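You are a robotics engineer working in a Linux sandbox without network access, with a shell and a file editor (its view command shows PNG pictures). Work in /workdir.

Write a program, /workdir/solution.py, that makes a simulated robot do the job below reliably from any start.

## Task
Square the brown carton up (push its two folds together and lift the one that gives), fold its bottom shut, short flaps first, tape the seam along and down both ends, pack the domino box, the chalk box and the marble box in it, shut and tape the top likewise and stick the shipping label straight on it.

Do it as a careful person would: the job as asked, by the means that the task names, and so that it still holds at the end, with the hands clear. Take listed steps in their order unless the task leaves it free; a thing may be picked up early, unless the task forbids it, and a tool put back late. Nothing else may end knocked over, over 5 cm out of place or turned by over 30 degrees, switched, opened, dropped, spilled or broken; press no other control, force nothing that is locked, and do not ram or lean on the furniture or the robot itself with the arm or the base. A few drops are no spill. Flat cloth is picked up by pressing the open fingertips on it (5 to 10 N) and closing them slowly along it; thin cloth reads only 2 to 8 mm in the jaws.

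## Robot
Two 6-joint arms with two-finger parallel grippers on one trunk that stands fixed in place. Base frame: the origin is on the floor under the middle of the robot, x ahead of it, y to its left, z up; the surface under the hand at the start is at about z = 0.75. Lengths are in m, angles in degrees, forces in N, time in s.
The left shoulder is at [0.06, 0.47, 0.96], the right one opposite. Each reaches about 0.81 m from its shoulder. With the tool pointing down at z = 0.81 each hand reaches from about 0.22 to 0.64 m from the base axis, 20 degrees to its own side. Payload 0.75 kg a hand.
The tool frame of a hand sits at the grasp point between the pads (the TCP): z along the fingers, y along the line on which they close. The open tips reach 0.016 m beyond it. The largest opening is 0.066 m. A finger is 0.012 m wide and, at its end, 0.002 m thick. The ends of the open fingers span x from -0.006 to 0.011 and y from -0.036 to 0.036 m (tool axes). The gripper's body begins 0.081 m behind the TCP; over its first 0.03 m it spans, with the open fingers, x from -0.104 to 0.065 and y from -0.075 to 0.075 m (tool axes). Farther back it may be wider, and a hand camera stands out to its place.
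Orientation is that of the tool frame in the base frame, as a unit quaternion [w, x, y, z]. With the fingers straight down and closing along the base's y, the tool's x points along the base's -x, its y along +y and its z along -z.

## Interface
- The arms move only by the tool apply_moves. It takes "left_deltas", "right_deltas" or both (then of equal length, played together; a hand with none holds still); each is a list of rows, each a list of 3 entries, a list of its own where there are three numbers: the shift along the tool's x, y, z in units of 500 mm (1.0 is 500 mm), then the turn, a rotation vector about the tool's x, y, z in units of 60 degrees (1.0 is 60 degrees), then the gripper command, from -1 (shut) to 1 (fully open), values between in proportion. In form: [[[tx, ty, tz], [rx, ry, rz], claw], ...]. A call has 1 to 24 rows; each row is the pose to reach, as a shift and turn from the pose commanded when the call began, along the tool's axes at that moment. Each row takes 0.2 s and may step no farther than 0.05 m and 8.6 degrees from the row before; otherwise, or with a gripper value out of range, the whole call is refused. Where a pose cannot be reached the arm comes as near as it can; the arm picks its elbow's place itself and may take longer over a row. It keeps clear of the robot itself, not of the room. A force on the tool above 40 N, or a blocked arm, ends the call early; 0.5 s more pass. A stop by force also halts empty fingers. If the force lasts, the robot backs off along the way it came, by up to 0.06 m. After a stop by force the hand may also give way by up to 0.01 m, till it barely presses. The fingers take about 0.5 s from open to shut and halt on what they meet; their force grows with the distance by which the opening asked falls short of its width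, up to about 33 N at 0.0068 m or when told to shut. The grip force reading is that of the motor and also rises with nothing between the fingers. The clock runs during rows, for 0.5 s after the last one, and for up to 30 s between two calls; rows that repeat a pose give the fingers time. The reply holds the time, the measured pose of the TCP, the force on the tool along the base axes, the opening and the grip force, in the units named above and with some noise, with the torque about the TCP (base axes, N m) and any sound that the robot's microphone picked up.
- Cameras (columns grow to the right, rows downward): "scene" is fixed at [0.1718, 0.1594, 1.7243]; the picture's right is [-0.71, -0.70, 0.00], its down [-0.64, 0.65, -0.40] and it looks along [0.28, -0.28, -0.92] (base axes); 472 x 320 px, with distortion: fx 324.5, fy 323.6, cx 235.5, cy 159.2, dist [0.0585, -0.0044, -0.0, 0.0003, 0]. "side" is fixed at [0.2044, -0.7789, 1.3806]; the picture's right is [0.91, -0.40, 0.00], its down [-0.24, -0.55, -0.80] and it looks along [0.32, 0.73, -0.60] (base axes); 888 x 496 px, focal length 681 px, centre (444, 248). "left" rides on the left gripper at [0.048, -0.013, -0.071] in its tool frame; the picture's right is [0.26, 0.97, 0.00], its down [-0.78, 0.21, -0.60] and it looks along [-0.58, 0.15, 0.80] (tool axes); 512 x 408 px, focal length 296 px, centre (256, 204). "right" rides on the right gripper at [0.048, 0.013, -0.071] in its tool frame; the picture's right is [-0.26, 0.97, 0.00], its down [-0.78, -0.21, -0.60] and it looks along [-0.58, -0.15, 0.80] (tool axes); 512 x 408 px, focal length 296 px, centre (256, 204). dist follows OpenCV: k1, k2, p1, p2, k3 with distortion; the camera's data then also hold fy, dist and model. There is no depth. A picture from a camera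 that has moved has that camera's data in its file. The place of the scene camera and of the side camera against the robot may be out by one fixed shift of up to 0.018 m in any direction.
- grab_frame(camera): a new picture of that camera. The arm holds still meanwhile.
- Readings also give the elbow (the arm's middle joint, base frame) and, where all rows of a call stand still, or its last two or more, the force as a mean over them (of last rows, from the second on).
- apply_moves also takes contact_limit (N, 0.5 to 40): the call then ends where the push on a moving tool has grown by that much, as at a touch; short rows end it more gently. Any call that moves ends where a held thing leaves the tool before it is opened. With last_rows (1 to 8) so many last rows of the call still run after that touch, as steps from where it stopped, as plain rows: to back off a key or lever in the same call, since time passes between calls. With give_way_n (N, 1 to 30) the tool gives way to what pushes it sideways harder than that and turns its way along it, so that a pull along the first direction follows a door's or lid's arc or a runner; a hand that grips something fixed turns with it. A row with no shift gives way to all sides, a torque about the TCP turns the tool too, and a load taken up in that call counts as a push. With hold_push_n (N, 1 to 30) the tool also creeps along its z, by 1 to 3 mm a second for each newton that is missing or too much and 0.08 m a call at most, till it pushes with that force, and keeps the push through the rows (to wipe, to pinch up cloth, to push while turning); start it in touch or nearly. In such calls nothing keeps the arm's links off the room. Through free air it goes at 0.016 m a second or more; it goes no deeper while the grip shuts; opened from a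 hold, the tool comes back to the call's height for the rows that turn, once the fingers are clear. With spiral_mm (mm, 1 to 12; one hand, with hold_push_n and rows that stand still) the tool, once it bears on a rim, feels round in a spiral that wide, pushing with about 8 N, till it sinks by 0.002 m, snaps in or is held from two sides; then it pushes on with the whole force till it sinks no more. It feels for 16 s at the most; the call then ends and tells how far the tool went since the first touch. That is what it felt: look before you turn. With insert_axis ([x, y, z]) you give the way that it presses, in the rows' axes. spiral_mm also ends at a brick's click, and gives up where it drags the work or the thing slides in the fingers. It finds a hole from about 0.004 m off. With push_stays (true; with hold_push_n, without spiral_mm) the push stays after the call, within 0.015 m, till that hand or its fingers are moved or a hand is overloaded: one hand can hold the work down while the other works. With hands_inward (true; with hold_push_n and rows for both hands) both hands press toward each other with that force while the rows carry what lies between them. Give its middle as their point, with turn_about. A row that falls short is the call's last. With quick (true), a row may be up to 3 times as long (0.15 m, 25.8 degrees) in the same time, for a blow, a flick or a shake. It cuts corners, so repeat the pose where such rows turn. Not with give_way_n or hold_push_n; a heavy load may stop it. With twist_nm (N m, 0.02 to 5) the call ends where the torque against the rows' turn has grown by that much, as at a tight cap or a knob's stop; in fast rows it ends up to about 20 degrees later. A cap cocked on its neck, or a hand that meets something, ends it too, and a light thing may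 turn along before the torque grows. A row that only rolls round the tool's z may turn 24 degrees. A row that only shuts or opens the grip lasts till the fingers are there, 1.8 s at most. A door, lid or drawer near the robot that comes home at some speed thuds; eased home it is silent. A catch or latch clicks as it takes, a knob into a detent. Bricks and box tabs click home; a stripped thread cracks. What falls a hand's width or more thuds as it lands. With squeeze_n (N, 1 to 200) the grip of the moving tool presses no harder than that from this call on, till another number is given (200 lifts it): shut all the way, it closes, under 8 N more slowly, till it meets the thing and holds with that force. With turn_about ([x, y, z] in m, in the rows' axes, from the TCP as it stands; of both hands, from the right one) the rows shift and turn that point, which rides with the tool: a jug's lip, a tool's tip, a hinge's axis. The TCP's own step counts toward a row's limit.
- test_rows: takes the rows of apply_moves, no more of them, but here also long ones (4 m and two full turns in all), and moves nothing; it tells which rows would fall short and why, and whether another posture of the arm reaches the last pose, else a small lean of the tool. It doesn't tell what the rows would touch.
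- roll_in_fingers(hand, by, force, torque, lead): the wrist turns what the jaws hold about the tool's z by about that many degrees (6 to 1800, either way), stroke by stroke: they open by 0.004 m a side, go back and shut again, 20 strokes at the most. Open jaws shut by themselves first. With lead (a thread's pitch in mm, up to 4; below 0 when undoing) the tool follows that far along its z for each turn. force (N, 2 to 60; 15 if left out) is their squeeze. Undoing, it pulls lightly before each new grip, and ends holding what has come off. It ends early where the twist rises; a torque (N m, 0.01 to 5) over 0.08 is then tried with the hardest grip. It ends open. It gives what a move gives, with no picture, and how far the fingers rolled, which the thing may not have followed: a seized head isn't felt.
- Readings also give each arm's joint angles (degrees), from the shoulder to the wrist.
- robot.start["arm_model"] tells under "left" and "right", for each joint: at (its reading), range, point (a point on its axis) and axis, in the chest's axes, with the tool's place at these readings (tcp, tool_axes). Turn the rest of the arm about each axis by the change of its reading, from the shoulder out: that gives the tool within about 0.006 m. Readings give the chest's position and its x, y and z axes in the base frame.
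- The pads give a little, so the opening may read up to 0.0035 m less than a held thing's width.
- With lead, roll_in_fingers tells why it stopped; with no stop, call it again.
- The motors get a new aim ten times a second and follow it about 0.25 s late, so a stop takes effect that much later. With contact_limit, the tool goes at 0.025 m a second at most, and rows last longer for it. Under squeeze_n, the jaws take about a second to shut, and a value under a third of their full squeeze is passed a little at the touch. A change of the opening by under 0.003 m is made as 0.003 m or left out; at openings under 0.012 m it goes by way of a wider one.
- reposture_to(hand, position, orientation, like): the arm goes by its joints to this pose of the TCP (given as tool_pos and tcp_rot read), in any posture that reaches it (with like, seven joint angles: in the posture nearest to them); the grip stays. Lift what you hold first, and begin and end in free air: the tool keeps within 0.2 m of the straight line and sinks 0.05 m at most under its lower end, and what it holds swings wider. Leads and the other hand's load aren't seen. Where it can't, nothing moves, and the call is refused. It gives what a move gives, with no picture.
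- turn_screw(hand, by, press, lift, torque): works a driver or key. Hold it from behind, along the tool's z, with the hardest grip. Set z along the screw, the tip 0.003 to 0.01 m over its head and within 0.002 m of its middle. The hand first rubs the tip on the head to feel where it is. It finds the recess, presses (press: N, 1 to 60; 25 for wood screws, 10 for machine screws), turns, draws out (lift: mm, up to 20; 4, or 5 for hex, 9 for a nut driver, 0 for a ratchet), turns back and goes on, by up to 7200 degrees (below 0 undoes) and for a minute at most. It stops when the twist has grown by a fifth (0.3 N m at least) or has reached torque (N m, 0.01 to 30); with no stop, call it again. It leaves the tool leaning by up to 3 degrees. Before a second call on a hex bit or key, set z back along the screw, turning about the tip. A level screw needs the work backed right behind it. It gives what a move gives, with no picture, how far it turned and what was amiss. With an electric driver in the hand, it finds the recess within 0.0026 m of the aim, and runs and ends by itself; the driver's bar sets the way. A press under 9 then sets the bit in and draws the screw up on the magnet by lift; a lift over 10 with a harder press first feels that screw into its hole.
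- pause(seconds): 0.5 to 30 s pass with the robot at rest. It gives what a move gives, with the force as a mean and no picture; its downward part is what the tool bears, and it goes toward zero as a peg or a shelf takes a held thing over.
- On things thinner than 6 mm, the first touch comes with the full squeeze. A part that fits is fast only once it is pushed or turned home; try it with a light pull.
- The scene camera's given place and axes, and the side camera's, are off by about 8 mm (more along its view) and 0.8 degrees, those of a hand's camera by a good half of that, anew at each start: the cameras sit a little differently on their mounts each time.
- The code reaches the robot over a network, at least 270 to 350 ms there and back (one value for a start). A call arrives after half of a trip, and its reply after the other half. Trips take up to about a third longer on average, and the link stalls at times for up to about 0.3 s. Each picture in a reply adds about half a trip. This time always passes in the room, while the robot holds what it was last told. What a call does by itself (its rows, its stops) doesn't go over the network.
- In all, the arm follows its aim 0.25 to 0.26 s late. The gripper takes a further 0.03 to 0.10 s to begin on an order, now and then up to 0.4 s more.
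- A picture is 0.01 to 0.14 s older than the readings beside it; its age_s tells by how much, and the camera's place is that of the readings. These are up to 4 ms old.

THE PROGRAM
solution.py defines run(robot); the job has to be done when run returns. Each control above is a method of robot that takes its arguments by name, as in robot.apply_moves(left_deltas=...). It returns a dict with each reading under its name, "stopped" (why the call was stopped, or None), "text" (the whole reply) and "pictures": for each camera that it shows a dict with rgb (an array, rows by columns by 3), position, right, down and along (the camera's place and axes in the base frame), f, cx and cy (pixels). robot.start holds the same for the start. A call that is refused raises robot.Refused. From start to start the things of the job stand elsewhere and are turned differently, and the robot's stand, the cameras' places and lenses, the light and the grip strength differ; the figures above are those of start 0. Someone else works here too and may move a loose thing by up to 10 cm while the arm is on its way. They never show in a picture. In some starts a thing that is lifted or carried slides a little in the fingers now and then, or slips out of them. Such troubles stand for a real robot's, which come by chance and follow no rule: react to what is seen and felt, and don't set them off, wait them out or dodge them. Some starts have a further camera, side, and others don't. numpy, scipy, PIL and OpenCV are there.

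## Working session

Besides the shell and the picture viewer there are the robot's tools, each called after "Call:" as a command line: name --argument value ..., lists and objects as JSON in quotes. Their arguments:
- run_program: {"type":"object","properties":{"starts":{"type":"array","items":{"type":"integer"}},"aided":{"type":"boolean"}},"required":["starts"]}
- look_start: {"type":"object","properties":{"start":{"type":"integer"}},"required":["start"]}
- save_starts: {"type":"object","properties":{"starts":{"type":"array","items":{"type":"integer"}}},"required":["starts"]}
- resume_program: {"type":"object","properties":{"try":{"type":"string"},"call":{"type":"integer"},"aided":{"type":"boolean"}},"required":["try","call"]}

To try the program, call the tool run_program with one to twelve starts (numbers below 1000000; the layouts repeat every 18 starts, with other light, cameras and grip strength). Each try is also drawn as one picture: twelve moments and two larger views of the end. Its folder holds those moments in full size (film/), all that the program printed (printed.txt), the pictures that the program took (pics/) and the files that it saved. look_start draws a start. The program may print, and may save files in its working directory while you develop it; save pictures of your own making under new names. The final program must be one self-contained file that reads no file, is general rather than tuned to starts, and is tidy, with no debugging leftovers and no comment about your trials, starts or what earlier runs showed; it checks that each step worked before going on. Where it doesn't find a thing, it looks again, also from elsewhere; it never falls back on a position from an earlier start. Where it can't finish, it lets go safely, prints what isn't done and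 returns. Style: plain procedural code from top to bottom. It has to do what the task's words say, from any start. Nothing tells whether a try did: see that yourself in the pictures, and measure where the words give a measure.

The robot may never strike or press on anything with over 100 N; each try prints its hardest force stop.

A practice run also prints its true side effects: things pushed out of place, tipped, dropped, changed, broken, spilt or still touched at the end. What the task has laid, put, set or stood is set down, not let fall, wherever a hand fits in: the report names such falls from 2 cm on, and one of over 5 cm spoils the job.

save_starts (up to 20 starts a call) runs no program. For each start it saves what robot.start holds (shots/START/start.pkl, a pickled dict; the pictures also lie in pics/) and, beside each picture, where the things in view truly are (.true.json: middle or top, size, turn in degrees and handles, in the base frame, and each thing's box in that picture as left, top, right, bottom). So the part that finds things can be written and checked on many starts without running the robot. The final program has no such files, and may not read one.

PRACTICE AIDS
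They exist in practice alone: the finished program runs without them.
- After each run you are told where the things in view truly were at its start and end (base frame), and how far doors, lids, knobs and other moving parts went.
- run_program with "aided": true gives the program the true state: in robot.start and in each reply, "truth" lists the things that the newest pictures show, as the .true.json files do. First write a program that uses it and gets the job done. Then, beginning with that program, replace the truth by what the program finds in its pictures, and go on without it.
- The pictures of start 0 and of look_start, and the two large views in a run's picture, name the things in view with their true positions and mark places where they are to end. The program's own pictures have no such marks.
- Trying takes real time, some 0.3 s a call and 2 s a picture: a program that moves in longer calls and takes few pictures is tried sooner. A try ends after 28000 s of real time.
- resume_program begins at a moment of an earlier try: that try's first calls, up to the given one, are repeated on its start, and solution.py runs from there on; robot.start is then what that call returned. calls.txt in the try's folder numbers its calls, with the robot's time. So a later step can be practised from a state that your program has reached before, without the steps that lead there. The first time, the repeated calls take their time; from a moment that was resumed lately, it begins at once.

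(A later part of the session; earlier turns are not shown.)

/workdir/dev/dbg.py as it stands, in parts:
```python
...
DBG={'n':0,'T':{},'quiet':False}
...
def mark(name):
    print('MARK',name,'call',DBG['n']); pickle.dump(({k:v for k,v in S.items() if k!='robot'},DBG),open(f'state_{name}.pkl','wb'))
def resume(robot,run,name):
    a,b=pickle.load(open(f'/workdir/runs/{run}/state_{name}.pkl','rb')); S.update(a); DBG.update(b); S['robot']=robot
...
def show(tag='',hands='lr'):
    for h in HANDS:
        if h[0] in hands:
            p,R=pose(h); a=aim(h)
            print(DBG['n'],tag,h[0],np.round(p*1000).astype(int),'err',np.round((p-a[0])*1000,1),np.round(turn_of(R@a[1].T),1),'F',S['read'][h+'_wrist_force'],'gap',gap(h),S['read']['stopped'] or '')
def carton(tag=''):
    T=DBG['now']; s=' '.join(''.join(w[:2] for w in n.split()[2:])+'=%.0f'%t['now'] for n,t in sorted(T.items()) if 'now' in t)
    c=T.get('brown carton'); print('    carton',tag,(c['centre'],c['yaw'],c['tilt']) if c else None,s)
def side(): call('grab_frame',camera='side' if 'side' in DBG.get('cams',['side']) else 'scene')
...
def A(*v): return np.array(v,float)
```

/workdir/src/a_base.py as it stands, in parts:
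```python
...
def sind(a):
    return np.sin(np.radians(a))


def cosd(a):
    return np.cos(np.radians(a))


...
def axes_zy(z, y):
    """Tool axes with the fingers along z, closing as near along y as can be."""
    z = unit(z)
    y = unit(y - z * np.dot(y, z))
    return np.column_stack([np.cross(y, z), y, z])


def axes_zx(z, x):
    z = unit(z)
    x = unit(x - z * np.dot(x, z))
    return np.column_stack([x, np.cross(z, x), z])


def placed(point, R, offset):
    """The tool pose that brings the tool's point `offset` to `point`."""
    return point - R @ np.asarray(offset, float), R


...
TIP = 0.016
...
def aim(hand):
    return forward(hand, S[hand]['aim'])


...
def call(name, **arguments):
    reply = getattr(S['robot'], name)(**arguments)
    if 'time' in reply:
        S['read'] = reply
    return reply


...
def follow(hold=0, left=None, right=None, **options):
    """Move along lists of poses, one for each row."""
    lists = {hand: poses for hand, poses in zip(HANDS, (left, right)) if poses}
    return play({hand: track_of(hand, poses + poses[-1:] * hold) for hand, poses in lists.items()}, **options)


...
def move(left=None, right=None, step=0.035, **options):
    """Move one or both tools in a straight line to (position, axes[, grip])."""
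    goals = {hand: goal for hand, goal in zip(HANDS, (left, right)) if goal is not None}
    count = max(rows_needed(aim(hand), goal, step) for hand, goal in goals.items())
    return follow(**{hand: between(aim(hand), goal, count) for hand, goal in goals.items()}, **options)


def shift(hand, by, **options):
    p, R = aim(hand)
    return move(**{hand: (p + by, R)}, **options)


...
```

View /workdir/v/a.png

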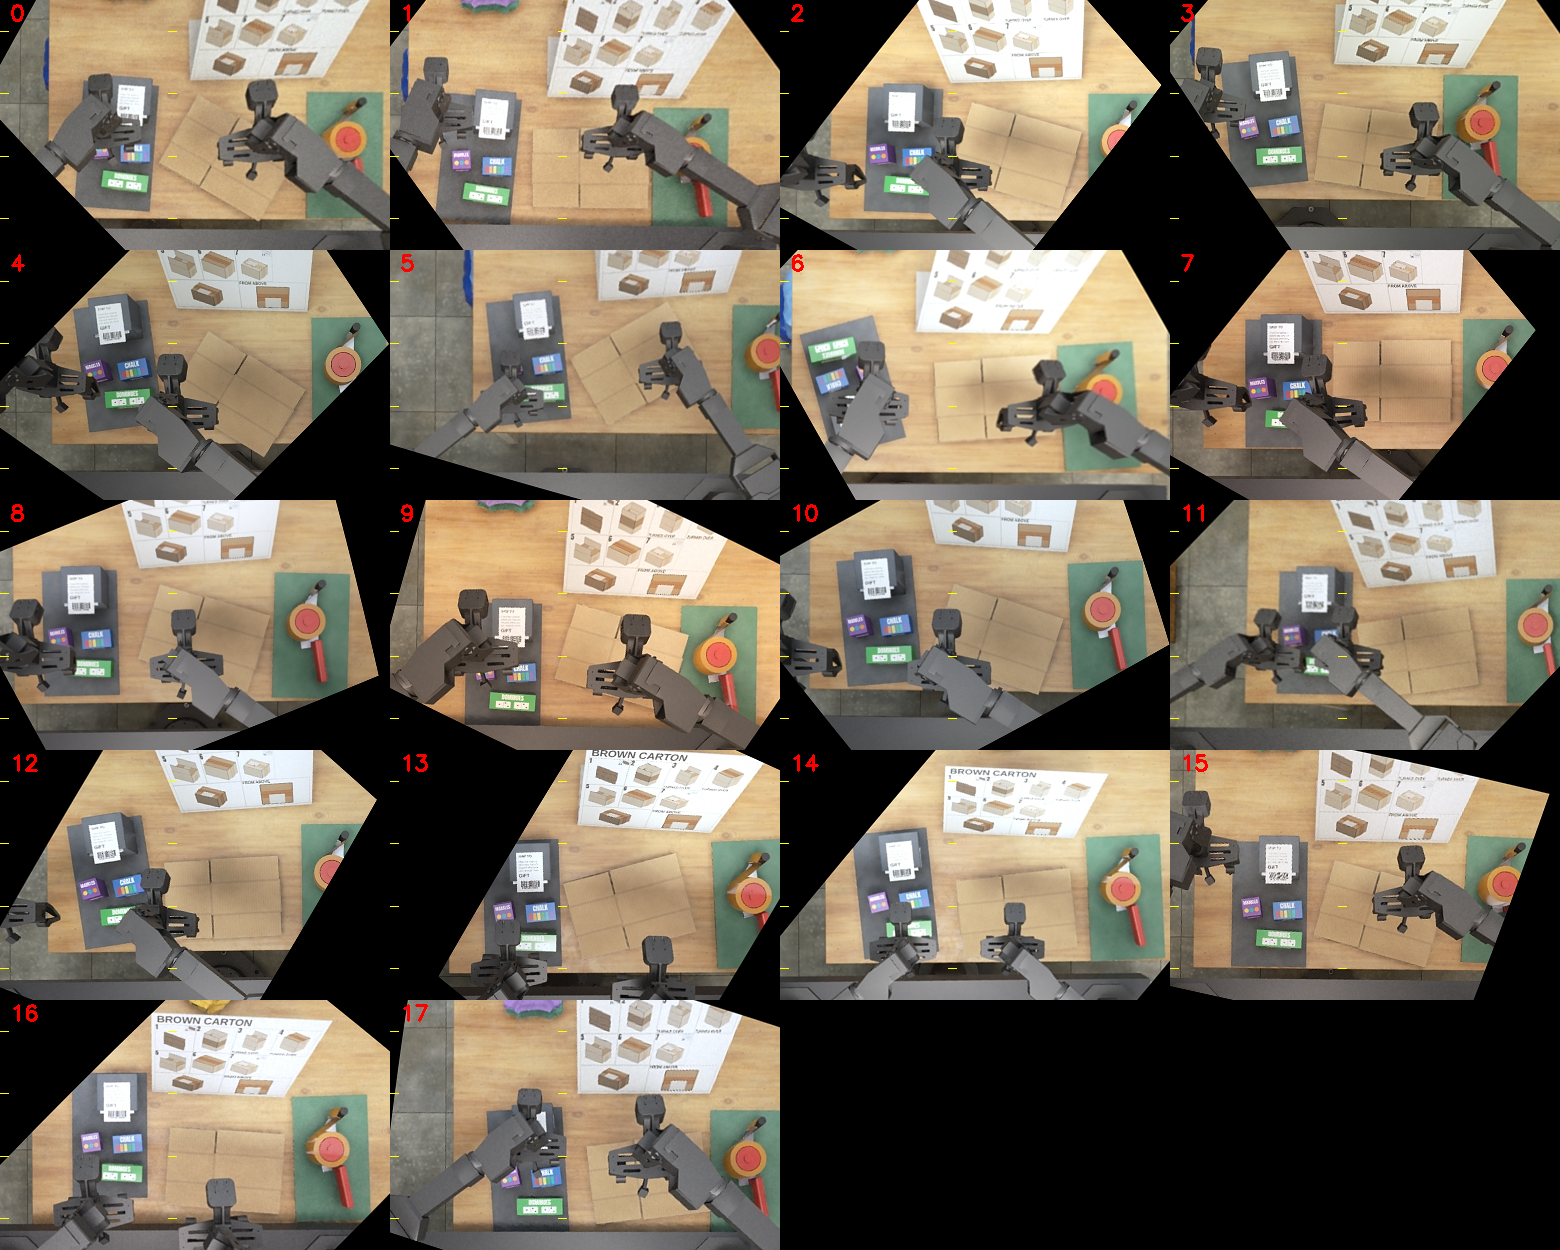

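```bash
cd /workdir; ls src dev; cat src/a_base.py
```

```text
dev:
ba1.py
ba2.py
ba3.py
dbg.py
design.py
e1.py
e10.py
e2.py
e3.py
e4.py
e5.py
e6.py
e7.py
e8.py
e9.py
kin.py
lib0.py
mk.sh
mont.py
t.py
u.py
vis0.py

src:
a_base.py
b_calib.py
import cv2
import numpy as np
from scipy.spatial.transform import Rotation

HANDS = ('left', 'right')
X, Y, Z = np.eye(3)
S = {}          # what is known: the robot, its last readings, its calibration, the things


class Failed(Exception):
    """A step of the job that could not be done."""


# ---------------------------------------------------------------- geometry

def sind(a):
    return np.sin(np.radians(a))


def cosd(a):
    return np.cos(np.radians(a))


def norm(v):
    return float(np.linalg.norm(v))


def unit(v):
    return np.asarray(v, float) / norm(v)


def wrap(a, period=360):
    return (a + period / 2) % period - period / 2


def heading(a):
    return np.array([cosd(a), sind(a), 0.0])


def yaw_of(v):
    return float(np.degrees(np.arctan2(v[1], v[0])))


def turn(degrees):
    """Rotation matrix of a rotation vector in degrees."""
    return cv2.Rodrigues(np.radians(np.array(degrees, float)))[0]


def turn_of(R):
    return np.degrees(Rotation.from_matrix(R).as_rotvec())


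def axes_zy(z, y):
    """Tool axes with the fingers along z, closing as near along y as can be."""
    z = unit(z)
    y = unit(y - z * np.dot(y, z))
    return np.column_stack([np.cross(y, z), y, z])


def axes_zx(z, x):
    z = unit(z)
    x = unit(x - z * np.dot(x, z))
    return np.column_stack([x, np.cross(z, x), z])


def placed(point, R, offset):
    """The tool pose that brings the tool's point `offset` to `point`."""
    return point - R @ np.asarray(offset, float), R


# ---------------------------------------------------------------- the arms

LIMITS = np.array([[-175, 175], [-104, 70], [2, 178], [-175, 175], [-105, 126], [-175, 175]], float)
UPPER, FORE, HAND, BEND = 0.30594, 0.3, 0.1997, 11.31
SIDE = {'left': -1, 'right': 1}
TIP = 0.016


def about_z(a):
    c, s = cosd(a), sind(a)
    return np.array([[c, -s, 0], [s, c, 0], [0, 0, 1.0]])


def about_y(a):
    c, s = cosd(a), sind(a)
    return np.array([[c, 0, s], [0, 1.0, 0], [-s, 0, c]])


def shoulder(hand):
    return np.array([0.06, -SIDE[hand] * 0.47, 0.96])


def links(hand, q):
    """Elbow, wrist, TCP and tool axes at the joint angles q."""
    s = SIDE[hand]
    A = about_z(s * q[0])
    B = A @ about_y(q[1] + q[2])
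    R = B @ about_z(s * q[3]) @ about_y(q[4]) @ about_z(s * q[5])
    elbow = shoulder(hand) + A @ about_y(q[1] + BEND)[:, 2] * UPPER
    wrist = elbow + B[:, 2] * FORE
    return elbow, wrist, wrist + R[:, 2] * HAND, R


def forward(hand, q):
    return links(hand, q)[2:]


def inverse(hand, p, R, near=None, margin=0.0):
    """Joint angles for a tool pose, in the posture nearest to `near`; None if there are none."""
    s = SIDE[hand]
    d = p - R[:, 2] * HAND - shoulder(hand)
    reach = norm(d)
    if not 0.1 < reach < UPPER + FORE - 0.002 - margin * 0.002:
        return None
    azimuth = yaw_of(d)
    down = np.degrees(np.arccos(d[2] / reach))
    q2 = down - BEND - np.degrees(np.arccos((UPPER ** 2 + reach ** 2 - FORE ** 2) / (2 * UPPER * reach)))
    pitch = down + np.degrees(np.arccos((FORE ** 2 + reach ** 2 - UPPER ** 2) / (2 * FORE * reach)))
    W = (about_z(azimuth) @ about_y(pitch)).T @ R
    found = []
    for f in (1, -1):
        q = np.array([s * azimuth, q2, pitch - q2, s * yaw_of(f * W[:, 2]),
                      f * np.degrees(np.arccos(np.clip(W[2, 2], -1, 1))), s * yaw_of([-f * W[2, 0], f * W[2, 1]])])
        if (q >= LIMITS[:, 0] + margin).all() and (q <= LIMITS[:, 1] - margin).all():
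            found.append(q)
    near = np.array([30, 0, 90, 0, 90, 0]) if near is None else near
    return min(found, key=lambda q: np.abs(q - near).sum()) if found else None


def read_pose(hand):
    w, x, y, z = S['read'][hand + '_tcp_rot']
    return np.array(S['read'][hand + '_tool_pos']), Rotation.from_quat([x, y, z, w]).as_matrix()


def read_joints(hand):
    coarse = np.delete(S['read'][hand + '_joint angles'], 2)
    fine = inverse(hand, *read_pose(hand), near=coarse)
    return coarse if fine is None or np.abs(fine - coarse).max() > 0.5 else fine


def joints(hand):
    """The true joint angles: the readings plus their calibrated offsets."""
    return read_joints(hand) + S[hand]['offset']


def pose(hand):
    return forward(hand, joints(hand))


def aim(hand):
    return forward(hand, S[hand]['aim'])


def gap(hand):
    return S['read'][hand + '_finger_gap']


def claw(width):
    return float(np.clip(2 * width / 0.066 - 1, -1, 1))


def call(name, **arguments):
    reply = getattr(S['robot'], name)(**arguments)
    if 'time' in reply:
        S['read'] = reply
    return reply


def trailing(hand, q, way):
    """How far the soft joints stay behind their command when they move in the senses `way`."""
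    elbow, wrist, tcp, _ = links(hand, q)
    out = heading(SIDE[hand] * q[0])
    load = 9.81 * np.dot(0.85 * elbow + 0.99 * wrist + 0.36 * tcp - 2.2 * shoulder(hand), out)
    friction = np.array([0.17, 0.1 + 0.16 * load, 0.32, 0.23, 0.29, 0.23]) * S[hand]['friction']
    return friction * way + np.array([0, -0.06 - 0.17 * load, -0.5, 0.05, 0.12, 0])


def sync(hand):
    """Command the pose where the arm stands, so that the commanded pose is known exactly."""
    reading = S['read']
    S[hand].update(command=read_pose(hand), aim=joints(hand), way=np.zeros(6))
    call('reposture_to', hand=hand, position=list(reading[hand + '_tool_pos']),
         orientation=list(reading[hand + '_tcp_rot']), like=list(reading[hand + '_joint angles']))


def rows_of(hand, commands):
    p0, R0 = S[hand]['command']
    return [[(R0.T @ (p - p0) / 0.5).tolist(), (turn_of(R0.T @ R) / 60).tolist(), float(g)] for p, R, g in commands]


def play(tracks, **options):
    """Run lists of (true joint angles, grip) for one or both arms. False if the robot stopped early."""
    commands = {hand: [] for hand in tracks}
    last = {hand: S[hand]['command'] for hand in tracks}
    for k in range(max(len(track) for track in tracks.values())):
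        goal, parts = {}, 1
        for hand, track in tracks.items():
            q, grip = track[min(k, len(track) - 1)]
            arm = S[hand]
            arm['way'] = np.clip(arm['way'] + (q - arm['aim']) / 0.25, -1, 1)
            arm.update(aim=q, grip=grip)
            p, R = forward(hand, q - arm['offset'] + trailing(hand, q, arm['way']) + arm['trim'])
            goal[hand] = p, turn_of(last[hand][1].T @ R)
            parts = max(parts, int(norm(p - last[hand][0]) / 0.049) + 1, int(norm(goal[hand][1]) / 8.4) + 1)
        for hand, (p, spin) in goal.items():
            p0, R0 = last[hand]
            commands[hand] += [(p0 + (p - p0) * i / parts, R0 @ turn(spin * i / parts), S[hand]['grip'])
                               for i in range(1, parts + 1)]
            last[hand] = commands[hand][-1][:2]
    for k in range(0, len(commands[hand]), 24):
        reply = call('apply_moves', **{h + '_deltas': rows_of(h, c[k:k + 24]) for h, c in commands.items()}, **options)
        for hand in tracks:
            S[hand]['command'] = commands[hand][k:k + 24][-1][:2]
        if reply['stopped']:
            for hand in tracks:
                S[hand].update(command=read_pose(hand), aim=joints(hand), way=np.zeros(6), trim=np.zeros(6))
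            return False
    return True


def track_of(hand, poses):
    """Joint angles along a list of (position, axes[, grip])."""
    q, grip, track = S[hand]['aim'], S[hand]['grip'], []
    for target in poses:
        q = inverse(hand, target[0], target[1], near=q)
        if q is None:
            raise Failed(f'the {hand} hand cannot reach {np.round(target[0], 3)}')
        grip = target[2] if len(target) > 2 else grip
        track.append((q, grip))
    return track


def follow(hold=0, left=None, right=None, **options):
    """Move along lists of poses, one for each row."""
    lists = {hand: poses for hand, poses in zip(HANDS, (left, right)) if poses}
    return play({hand: track_of(hand, poses + poses[-1:] * hold) for hand, poses in lists.items()}, **options)


def between(a, b, count):
    spin = turn_of(a[1].T @ b[1])
    return [(a[0] + (b[0] - a[0]) * i / count, a[1] @ turn(spin * i / count), *b[2:]) for i in range(1, count + 1)]


def rows_needed(a, b, step):
    return int(max(norm(b[0] - a[0]) / step, norm(turn_of(a[1].T @ b[1])) / min(7, step * 250))) + 1


def move(left=None, right=None, step=0.035, **options):
    """Move one or both tools in a straight line to (position, axes[, grip])."""
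    goals = {hand: goal for hand, goal in zip(HANDS, (left, right)) if goal is not None}
    count = max(rows_needed(aim(hand), goal, step) for hand, goal in goals.items())
    return follow(**{hand: between(aim(hand), goal, count) for hand, goal in goals.items()}, **options)


def shift(hand, by, **options):
    p, R = aim(hand)
    return move(**{hand: (p + by, R)}, **options)


def set_grip(hand, grip, hold=2, **options):
    return play({hand: [(S[hand]['aim'], grip)] * (1 + hold)}, **options)


def swing_joints(goals, step=0.04, **options):
    """Move by the joints to (joint angles, grip) for one or both arms."""
    count = 1
    for hand, (q, _) in goals.items():
        way = [forward(hand, S[hand]['aim'] + (q - S[hand]['aim']) * s) for s in np.linspace(0, 1, 11)]
        count = max(count, 1 + int(10 * max(max(norm(a[0] - b[0]) / step, norm(turn_of(a[1].T @ b[1])) / (190 * step))
                                            for a, b in zip(way, way[1:]))))
    return play({hand: [(S[hand]['aim'] + (q - S[hand]['aim']) * i / count, grip) for i in range(1, count + 1)]
                 for hand, (q, grip) in goals.items()}, **options)


def swing(left=None, right=None, **options):
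    goals = {hand: track_of(hand, [goal])[0] for hand, goal in zip(HANDS, (left, right)) if goal is not None}
    return swing_joints(goals, **options)
```

```bash
cd /workdir; cat src/b_calib.py; cat dev/dbg.py; cat dev/mk.sh; cat dev/u.py; cat dev/e9.py; cat dev/e8.py
```

```text
# ---------------------------------------------------------------- cameras and their calibration

SURVEY = {
    'left': [[67, 0, 110, -21, 75, 52], [67, -5, 112, -21, 53, 111], [38, 30, 58, 7, 93, 89],
             [0, 19, 117, 78, 80, 24], [33, 6, 128, 97, 45, 23], [-9, 8, 131, 79, 69, -12],
             [38, 29, 65, 18, 89, -50], [18, 15, 82, 14, 88, -94], [72, 0, 109, -34, 90, -26]],
    'right': [[39, 21, 68, 5, 102, 79], [56, 8, 102, -24, 70, 96], [53, -16, 121, 26, 43, 61],
              [72, 6, 117, -42, 93, 9], [71, 8, 119, -56, 70, -5], [24, 19, 83, 14, 80, -82],
              [37, 34, 45, 3, 115, -58], [-2, 26, 107, 72, 85, -4], [-19, -6, 133, 56, 65, 3]]}


def begin(robot):
    S.update(robot=robot, read=robot.start, table=0.75)
    for hand in HANDS:
        p, R = read_pose(hand)
        shot = robot.start['pictures'][hand]
        Rc = Rotation.from_matrix(np.column_stack([shot['right'], shot['down'], shot['along']])).as_matrix()
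        S[hand] = dict(offset=np.zeros(6), trim=np.zeros(6), friction=np.ones(6), grip=1.0,
                       mount=(R.T @ (shot['position'] - p), R.T @ Rc))
    for hand in HANDS:
        sync(hand)


def camera_pose(hand, q, mount):
    p, R = forward(hand, q)
    return p + R @ mount[0], R @ mount[1]


def picture(hand):
    """A picture from a hand, with its camera's calibrated place."""
    shot = call('grab_frame', camera=hand)['pictures'][hand]
    p, R = camera_pose(hand, joints(hand), S[hand]['mount'])
    return dict(rgb=np.asarray(shot['rgb'], np.uint8), p=p, R=R, f=shot['f'], c=np.array([shot['cx'], shot['cy']]) - 0.5,
                hand=hand, q=read_joints(hand), tool=pose(hand), gap=gap(hand))


def project(shot, points):
    local = (np.asarray(points, float) - shot['p']) @ shot['R']
    return shot['c'] + shot['f'] * local[..., :2] / np.maximum(local[..., 2:], 1e-3)


def rays(shot, pixels):
    flat = (np.asarray(pixels, float) - shot['c']) / shot['f']
    return np.concatenate([flat, np.ones(flat.shape[:-1] + (1,))], -1) @ shot['R'].T


def on_level(shot, pixels, z):
    d = rays(shot, pixels)
    return shot['p'] + d * ((z - shot['p'][2]) / np.minimum(d[..., 2], -1e-3))[..., None]


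def feature_tracks(shots):
    """Spots of texture seen in three or more pictures: picture index, spot index, pixel, first guess of the spots."""
    sift = cv2.SIFT_create(2500, contrastThreshold=0.01)
    found = []
    for shot in shots:
        keys, words = sift.detectAndCompute(cv2.cvtColor(shot['rgb'], cv2.COLOR_RGB2GRAY), None)
        pixels = np.array([key.pt for key in keys]) - 0.25
        spots = on_level(shot, pixels, 0.76)
        keep = (spots[:, 0] > 0.15) & (spots[:, 0] < 1.0) & (np.abs(spots[:, 1]) < 0.7)
        found.append((pixels[keep], words[keep], spots[keep]))
    group = {}
    for i, (pa, wa, sa) in enumerate(found):
        for j, (pb, wb, sb) in enumerate(found[:i]):
            pairs = np.array([(m[0].queryIdx, m[0].trainIdx) for m in cv2.BFMatcher().knnMatch(wa, wb, k=2)
                              if len(m) == 2 and m[0].distance < 0.78 * m[1].distance], int).reshape(-1, 2)
            a, b = pairs.T
            pairs = pairs[(np.linalg.norm(sa[a] - sb[b], axis=1) < 0.13) & (np.linalg.norm(pa[a] - pb[b], axis=1) > 4)]
            if len(pairs) < 12:
                continue
            _, good = cv2.findEssentialMat((pa[pairs[:, 0]] - shots[i]['c']) / shots[i]['f'],
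                                           (pb[pairs[:, 1]] - shots[j]['c']) / shots[j]['f'],
                                           np.eye(3), cv2.RANSAC, 0.999, 1 / shots[i]['f'])
            if good is not None and (good > 0).sum() >= 12:
                for a, b in pairs[good.ravel() > 0]:
                    joined = group.get((i, a), {(i, a)}) | group.get((j, b), {(j, b)})
                    group.update({member: joined for member in joined})
    tracks = sorted({tuple(sorted(t)) for t in group.values() if len(t) >= 3 and len({i for i, _ in t}) == len(t)})
    if len(tracks) < 60:
        raise Failed('too little texture on the table to calibrate the arms')
    return (np.array([i for t in tracks for i, _ in t]), np.array([n for n, t in enumerate(tracks) for _ in t]),
            np.array([found[i][0][k] for t in tracks for i, k in t]),
            np.array([np.median([found[i][2][k] for i, k in t], axis=0) for t in tracks]))


def corrected(hand, x):
    """Joint offsets and camera mount of one hand out of the vector of both hands' corrections."""
    x = x[:12] if hand == 'left' else x[12:]
    return x[:6], (S[hand]['mount'][0] + x[6:9] / 1000, S[hand]['mount'][1] @ turn(x[9:]))


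def adjust(shots, tracks):
    """Bundle adjustment of the joint offsets, the camera mounts and the spots."""
    view, spot, pixels, first = tracks
    spread = np.array([2, 1, 1, 4, 2, 4, 5, 5, 5, 0.5, 0.5, 0.5] * 2)
    centre, focal = np.array([s['c'] for s in shots])[view], np.array([s['f'] for s in shots])[view, None]

    def misses(x, spots):
        fixes = {hand: corrected(hand, x) for hand in HANDS}
        places = [camera_pose(s['hand'], s['q'] + fixes[s['hand']][0], fixes[s['hand']][1]) for s in shots]
        local = np.einsum('nij,ni->nj', np.array([R for _, R in places])[view],
                          spots[spot] - np.array([p for p, _ in places])[view])
        return centre + focal * local[:, :2] / local[:, 2:] - pixels

    x, spots = np.zeros(24), first.copy()
    for k in range(24):
        r = misses(x, spots)
        weight = 2 / np.sqrt(1 + (r ** 2).sum(1) / max(0.7, 30 * 0.75 ** k) ** 2)[:, None, None]
        Jx = np.stack([(misses(x + d, spots) - r) / 1e-4 for d in np.eye(24) * 1e-4], -1) * weight
        Js = np.stack([(misses(x, spots + d) - r) / 1e-6 for d in np.eye(3) * 1e-6], -1) * weight
        hold = 1 / (0.03 if k < 6 else 0.2) ** 2
        D, B, g = np.tile(np.eye(3) * hold, (len(spots), 1, 1)), np.zeros((len(spots), 3, 24)), (spots - first) * hold
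        np.add.at(D, spot, np.einsum('nki,nkj->nij', Js, Js))
        np.add.at(B, spot, np.einsum('nki,nkj->nij', Js, Jx))
        np.add.at(g, spot, np.einsum('nki,nk->ni', Js, r * weight[..., 0]))
        D = np.linalg.inv(D)
        A = np.einsum('nki,nkj->ij', Jx, Jx) + np.diag(spread ** -2) - np.einsum('nki,nkj->ij', B, D @ B)
        step = -np.linalg.solve(A, np.einsum('nki,nk->i', Jx, r * weight[..., 0]) + x / spread ** 2
                                - np.einsum('nki,nk->i', D @ B, g))
        x = x + step
        spots = spots - np.einsum('nij,nj->ni', D, g + B @ step)
    error = np.linalg.norm(misses(x, spots), axis=1)
    sure = (np.bincount(spot, error) / np.bincount(spot) < 0.8) & (np.sqrt(D[:, 2, 2]) < 0.002)
    return x, spots[sure], float(np.median(error))


def calibrate():
    """Look at the table from many sides and work out the true joint angles and camera places."""
    shots, lags = [], {hand: [] for hand in HANDS}
    for k in range(len(SURVEY['left'])):
        swing_joints({hand: (np.array(SURVEY[hand][k], float), 1.0) for hand in HANDS})
        call('pause', seconds=0.5)
        for hand in HANDS:
            arm = S[hand]
            lags[hand].append((trailing(hand, arm['aim'], arm['way']) - trailing(hand, arm['aim'], 0 * arm['way']),
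                               arm['aim'] - joints(hand)))
            shots.append(picture(hand))
    x, spots, error = adjust(shots, feature_tracks(shots))
    for hand in HANDS:
        arm = S[hand]
        given, short = np.moveaxis(np.array(lags[hand]), 1, 0)
        arm['friction'] = 1 + (given * short).sum(0) / ((given ** 2).sum(0) + 0.4)
        arm['offset'], arm['mount'] = corrected(hand, x)
        arm['aim'] = arm['aim'] + arm['offset']
    for shot in shots:
        q = shot['q'] + S[shot['hand']]['offset']
        shot['p'], shot['R'] = camera_pose(shot['hand'], q, S[shot['hand']]['mount'])
        shot['tool'] = forward(shot['hand'], q)
    S.update(survey=shots, spots=spots, error=error, lags=lags, x=x)


# ---- dev only
import pickle, os, time
np.set_printoptions(precision=4, suppress=True, linewidth=170)
DBG={'n':0,'T':{},'quiet':False}
START=int(os.getcwd().split('start')[-1]) if 'start' in os.getcwd() else -1
_call=call; _picture=picture
def call(name,**kw):
    r=_call(name,**kw); DBG['n']+=1
    if r.get('truth'):
        DBG['now']={t['name']:t for t in r['truth']}; DBG['T'].update(DBG['now'])
    if 'time' in r:
        extra=[l for l in r['text'].split('\n') if not l.startswith(('time','left_','right_','chest','left joints','right joints'))]
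        if extra and not DBG['quiet']: print('   >>',DBG['n'],[e[:150] for e in extra])
    return r
def picture(hand):
    s=_picture(hand); pickle.dump(dict(s,n=DBG['n'],truth=DBG.get('now')),open('shot_%03d.pkl'%DBG['n'],'wb')); return s
def mark(name):
    print('MARK',name,'call',DBG['n']); pickle.dump(({k:v for k,v in S.items() if k!='robot'},DBG),open(f'state_{name}.pkl','wb'))
def resume(robot,run,name):
    a,b=pickle.load(open(f'/workdir/runs/{run}/state_{name}.pkl','rb')); S.update(a); DBG.update(b); S['robot']=robot
def truth_start(robot):
    DBG['now']={t['name']:t for t in robot.start.get('truth') or []}; DBG['T'].update(DBG['now'])
def show(tag='',hands='lr'):
    for h in HANDS:
        if h[0] in hands:
            p,R=pose(h); a=aim(h)
            print(DBG['n'],tag,h[0],np.round(p*1000).astype(int),'err',np.round((p-a[0])*1000,1),np.round(turn_of(R@a[1].T),1),'F',S['read'][h+'_wrist_force'],'gap',gap(h),S['read']['stopped'] or '')
def carton(tag=''):
    T=DBG['now']; s=' '.join(''.join(w[:2] for w in n.split()[2:])+'=%.0f'%t['now'] for n,t in sorted(T.items()) if 'now' in t)
    c=T.get('brown carton'); print('    carton',tag,(c['centre'],c['yaw'],c['tilt']) if c else None,s)
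def side(): call('grab_frame',camera='side' if 'side' in DBG.get('cams',['side']) else 'scene')
def fixcal():
    for h in HANDS: S[h]['friction']=np.ones(6)
def look_pose(hand,eye,target,down):
    Rc=axes_zy(np.array(target)-np.array(eye),np.array(down,float))@turn([-10,0,0]); R=Rc@S[hand]['mount'][1].T
    return np.array(eye)-R@S[hand]['mount'][0],R
DOWN=np.diag([-1.,1,-1])
def A(*v): return np.array(v,float)
#!/bin/bash
# mk.sh experiment.py : solution.py = src (without z_) + dbg + experiment
cd /workdir; cat $(ls src/[a-y]*.py) dev/dbg.py dev/$1 > solution.py; python -m py_compile solution.py
import os,sys
for f in sorted(os.listdir('/workdir/src')):
    if f.endswith('.py') and f[0]!='z': exec(open('/workdir/src/'+f).read())
import pickle,glob
np.set_printoptions(precision=4, suppress=True, linewidth=170)
def A(*v): return np.array(v,float)
def shots_of(run): return [pickle.load(open(f,'rb')) for f in sorted(glob.glob(f'/workdir/runs/{run}/shot_*.pkl'))]
def state(run,name):
    a,b=pickle.load(open(f'/workdir/runs/{run}/state_{name}.pkl','rb')); S.update(a); return b
def rect(s,O,a,b,na,nb,res):
    i,j=np.meshgrid(np.arange(na),np.arange(nb)); m=project(s,O+i[...,None]*res*a+j[...,None]*res*b).astype(np.float32)
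    return cv2.remap(s['rgb'],m[...,0],m[...,1],cv2.INTER_CUBIC)
def save(ims,cols=None,name='a'):
    cols=cols or len(ims); H=max(i.shape[0] for i in ims); W=max(i.shape[1] for i in ims); M=np.zeros(((len(ims)+cols-1)//cols*H,cols*W,3),np.uint8)
    for k,i in enumerate(ims):
        if i.ndim==2: i=np.dstack([i]*3)
        M[k//cols*H:k//cols*H+i.shape[0],k%cols*W:k%cols*W+i.shape[1]]=i
    cv2.imwrite(f'/workdir/v/{name}.png',M[:,:,::-1])
def run(robot):
    resume(robot,'013_start1','in')
    O=A(0.362,-0.008,0.75); u=Y; v=X
    ramp=lambda t,a,b: float(np.clip((t-a)/(b-a),0,1))
    def both(t):
        uC=-0.11-0.15*cosd(min(t,50))-0.05*ramp(t,50,75) if t<=100 else -0.11-0.15*cosd(50)-0.05+0.15*(cosd(100)-cosd(t))
        uA=uC+0.22+0.15*cosd(t); lam=15+15*ramp(t,30,55)+20*ramp(t,55,90); h=-0.002+0.006*ramp(t,45,55)+0.02*ramp(t,60,90)
        RL=axes_zy(-Z*cosd(lam)-u*sind(lam),u)
        L=(*placed(O+u*(uA+0.002-max(h,0)/np.tan(np.radians(max(t,45))))+Z*h,RL,(0,0,TIP+0.002)),-1)
        mu=28*ramp(t,30,90); RR=axes_zx(-Z*cosd(mu)-u*sind(mu),u)
        pre=u*(0.012-0.008*ramp(t,80,110))-Z*0.009*ramp(t,30,90)
        return L,(*placed(O+u*uC+Z*(0.007+0.15*sind(t)-0.004*ramp(t,30,90))+pre,RR,(0.009,0,0.008)),1)
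    for a0,a1,d in((4,10,2),(15,50,5),(53,77,3),(80,100,4)):
        P=[both(t) for t in range(a0,a1+1,d)]; follow(left=[p[0] for p in P],right=[p[1] for p in P]); show(a1); carton()
    mark('a100'); side()
    p,R=aim('left'); move(left=(p+u*0.04+Z*0.08,R)); move(left=(p+u*0.15+Z*0.2,R)); show('free','r'); carton()
    follow(right=[both(t)[1] for t in range(104,136,4)]); show(132,'r'); carton(); side()
    follow(right=[(both(t)[1][0]+Z*0.011*ramp(-t,-130,-100)-u*0.006,both(t)[1][1]) for t in range(128,100,-4)]); show('back','r'); carton()
    shift('right',-u*0.05+Z*0.01,step=0.01); carton(); shift('right',Z*0.05); carton(); call('pause',seconds=10); carton(); mark('square')
def gun():
    g=DBG['now'].get('red tape gun')
    if not g: print('   no gun'); return
    p,R=pose('right'); c=R.T@(g['centre']-p); hd=R.T@(g['handles'][0]-p); d=c-hd
    print('    gun',g['centre'],g['tilt'],'in tool',np.round(c*1000),np.round(hd*1000),'pivot %.0f inplane %.0f'%(np.degrees(np.arctan2(d[2],-d[0])),np.degrees(np.arcsin(d[1]/norm(d)))-10.3),'grip',S['read']['right_grasp_force'],[n for n in DBG['now'] if 'tape' in n and 'gun' not in n])
GA=-0.048
ROLLER=A(-(0.1415-GA),-0.0335,-0.004)
def gunR(n,t):
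    a=-Z*cosd(n)+t*sind(n); b=-Z*sind(n)-t*cosd(n); return np.column_stack([-a,b,np.cross(-a,b)])
def tq(): print('    torque',S['read']['right_torque'])
def run(robot):
    resume(robot,'011_start7','over')
    R=gunR(-35,-X); Q=A(0.55,-0.22,0.761+0.012); tq()
    move(right=placed(Q-Z*0.018,R,ROLLER),step=0.01,hold=5); show('press','r'); gun(); tq()
    shift('right',-X*0.04,step=0.005); show('pull','r'); gun(); tq()
    shift('right',-X*0.05,step=0.01); show('pull','r'); gun(); tq()
    shift('right',Z*0.05,step=0.01); show('lift','r'); gun(); tq(); picture('left'); call('grab_frame',camera='scene'); carton()
    R=gunR(-5,-X); Q=A(0.52,-0.17,0.761+0.012)
    move(right=placed(Q+Z*0.03,R,ROLLER)); show('over','r'); tq()
    move(right=placed(Q-Z*0.008,R,ROLLER),step=0.01,hold=5); show('press','r'); gun(); tq()
    shift('right',-X*0.09,step=0.01); show('pull','r'); gun(); tq()
    shift('right',Z*0.04,step=0.01); show('lift','r'); gun(); tq(); picture('left'); call('grab_frame',camera='scene'); carton()
```

View /workdir/start0/pics/000_side.png

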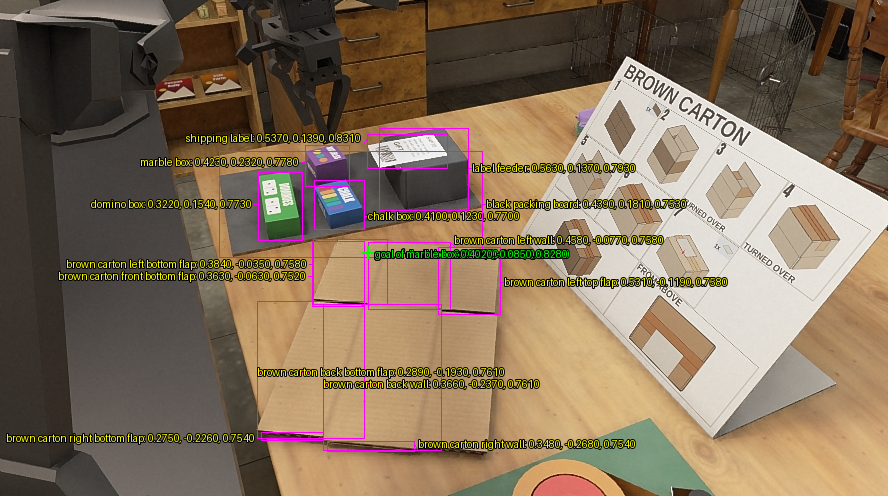

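```bash
cd /workdir; cat dev/e10.py; python - <<'E'
import json
for f in ['shots/1/pics/000_scene.true.json']:
    import glob
    print(glob.glob('shots/1/*'), glob.glob('shots/1/pics/*'))
E
ls runs
```

```text
def th():
    T=DBG['now']; w=[T[n]['now'] for n in('brown carton left wall','brown carton right wall') if n in T]
    b=T.get('brown carton right wall'); return '%.1f'%w[0] if w else '?', b['pivot'][2] if b else None
def run(robot):
    resume(robot,'013_start1','down'); DBG['quiet']=True
    O=A(0.362,-0.008,0.75); u=Y; v=X
    for lam,mu in((15,0),(15,-17),(27,0),(27,-17)):
        RL=axes_zy(-Z*cosd(lam)-u*sind(lam),u); RR=axes_zx(-Z*cosd(mu)-u*sind(mu),u)
        tipL=lambda du,z: (*placed(O+u*du+Z*z,RL,(0,0,TIP+0.002)),-1)
        tipR=lambda du,z: (*placed(O+u*du+Z*z,RR,(0.007,0,TIP)),1)
        move(left=tipL(0.122,0.012),right=tipR(-0.275,0.015),step=0.02)
        move(left=tipL(0.120,-0.002),right=tipR(-0.27,0.003),step=0.008)
        move(left=tipL(0.105,-0.002),right=tipR(-0.255,0.003),step=0.005)
        for pre,z in((0.255,0.02),(0.253,0.04),(0.247,0.04),(0.241,0.04),(0.235,0.04)):
            move(right=tipR(-pre,z),step=0.005,hold=3)
            print(lam,mu,pre,z,th(),'L',np.round((pose('left')[0]-aim('left')[0])*1000),S['read']['left_wrist_force'],'R',np.round((pose('right')[0]-aim('right')[0])*1000),S['read']['right_wrist_force'])
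            if th()[0]!='?' and float(th()[0])>8: break
        move(right=tipR(-0.255,0.004),step=0.005); move(right=tipR(-0.272,0.004),step=0.008)
        b=DBG['now'].get('brown carton right wall'); print('   end',th(),b and b['pivot'])
['shots/1/start.pkl', 'shots/1/pics'] ['shots/1/pics/000_scene.png', 'shots/1/pics/000_left.json', 'shots/1/pics/000_left.png', 'shots/1/pics/000_side.true.json', 'shots/1/pics/000_scene.json', 'shots/1/pics/000_scene.true.json', 'shots/1/pics/000_right.true.json', 'shots/1/pics/000_right.png', 'shots/1/pics/000_left.true.json', 'shots/1/pics/000_side.json', 'shots/1/pics/000_right.json', 'shots/1/pics/000_side.png']
002_start1
003_start1
004_start1
005_start1
006_start1
006_start19
007_start1
007_start19
008_start1
008_start19
008_start7
009_start0
009_start1
009_start7
010_start7
011_start7
012_start7
013_start1
014_start1
015_start1
```

```bash
cd /workdir; cat > dev/e11.py <<'E'
def run(robot):
    resume(robot,'013_start1','down'); DBG['quiet']=True
    O=A(0.362,-0.008,0.75); u=Y; v=X
    ramp=lambda t,a,b: float(np.clip((t-a)/(b-a),0,1))
    RL=axes_zy(-Z*cosd(28)-u*sind(28),u); RR=axes_zx(-Z*cosd(-8)-u*sind(-8),u)
    tipL=lambda du,z: (*placed(O+u*du+Z*z,RL,(0,0,TIP+0.002)),-1)
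    tipR=lambda du,z: (*placed(O+u*du+Z*z,RR,(0.007,0,TIP)),1)
    move(left=tipL(0.122,0.012),right=tipR(-0.275,0.015),step=0.02)
    move(left=tipL(0.120,-0.002),right=tipR(-0.27,0.003),step=0.008)
    move(left=tipL(0.105,-0.002),right=tipR(-0.255,0.003),step=0.005)
    for pre,z in((0.253,0.04),(0.238,0.04)):
        move(right=tipR(-pre,z),step=0.005,hold=3); show(pre); carton()
    def both(t):
        uC=-0.11-0.15*cosd(min(t,40))-0.02*ramp(t,40,75) if t<=100 else -0.11-0.15*cosd(40)-0.02+0.15*(cosd(100)-cosd(t))
        uA=uC+0.22+0.15*cosd(t); lam=28+22*ramp(t,40,90); h=-0.002+0.006*ramp(t,45,55)+0.02*ramp(t,60,90)
        RL=axes_zy(-Z*cosd(lam)-u*sind(lam),u)
        L=(*placed(O+u*(uA+0.002-0.007*ramp(-t,-40,-20)-max(h,0)/np.tan(np.radians(max(t,45))))+Z*h,RL,(0,0,TIP+0.002)),-1)
        mu=-8+36*ramp(t,20,90); RR=axes_zx(-Z*cosd(mu)-u*sind(mu),u)
        pre=u*(0.012-0.008*ramp(t,80,110))-Z*0.009*ramp(t,30,90)
        return L,(*placed(O+u*uC+Z*(0.007+0.15*sind(t)-0.004*ramp(t,30,90))+pre,RR,(0.009,0,0.008)),1)
    for a0,a1,d in((18,50,4),(53,77,3),(80,100,4)):
        P=[both(t) for t in range(a0,a1+1,d)]; follow(left=[p[0] for p in P],right=[p[1] for p in P]); show(a1); carton()
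    mark('a100'); side()
    p,R=aim('left'); move(left=(p+u*0.04+Z*0.08,R)); move(left=(p+u*0.15+Z*0.2,R)); show('free','r'); carton()
    follow(right=[both(t)[1] for t in range(104,136,4)]); show(132,'r'); carton(); side()
    follow(right=[(both(t)[1][0]+Z*0.011*ramp(-t,-130,-100)-u*0.006,both(t)[1][1]) for t in range(128,100,-4)]); show('back','r'); carton()
    shift('right',-u*0.05+Z*0.01,step=0.01); carton(); shift('right',Z*0.05); carton(); call('pause',seconds=10); carton(); side(); mark('square')
E
dev/mk.sh e11.py
```

```text
(no output)
```

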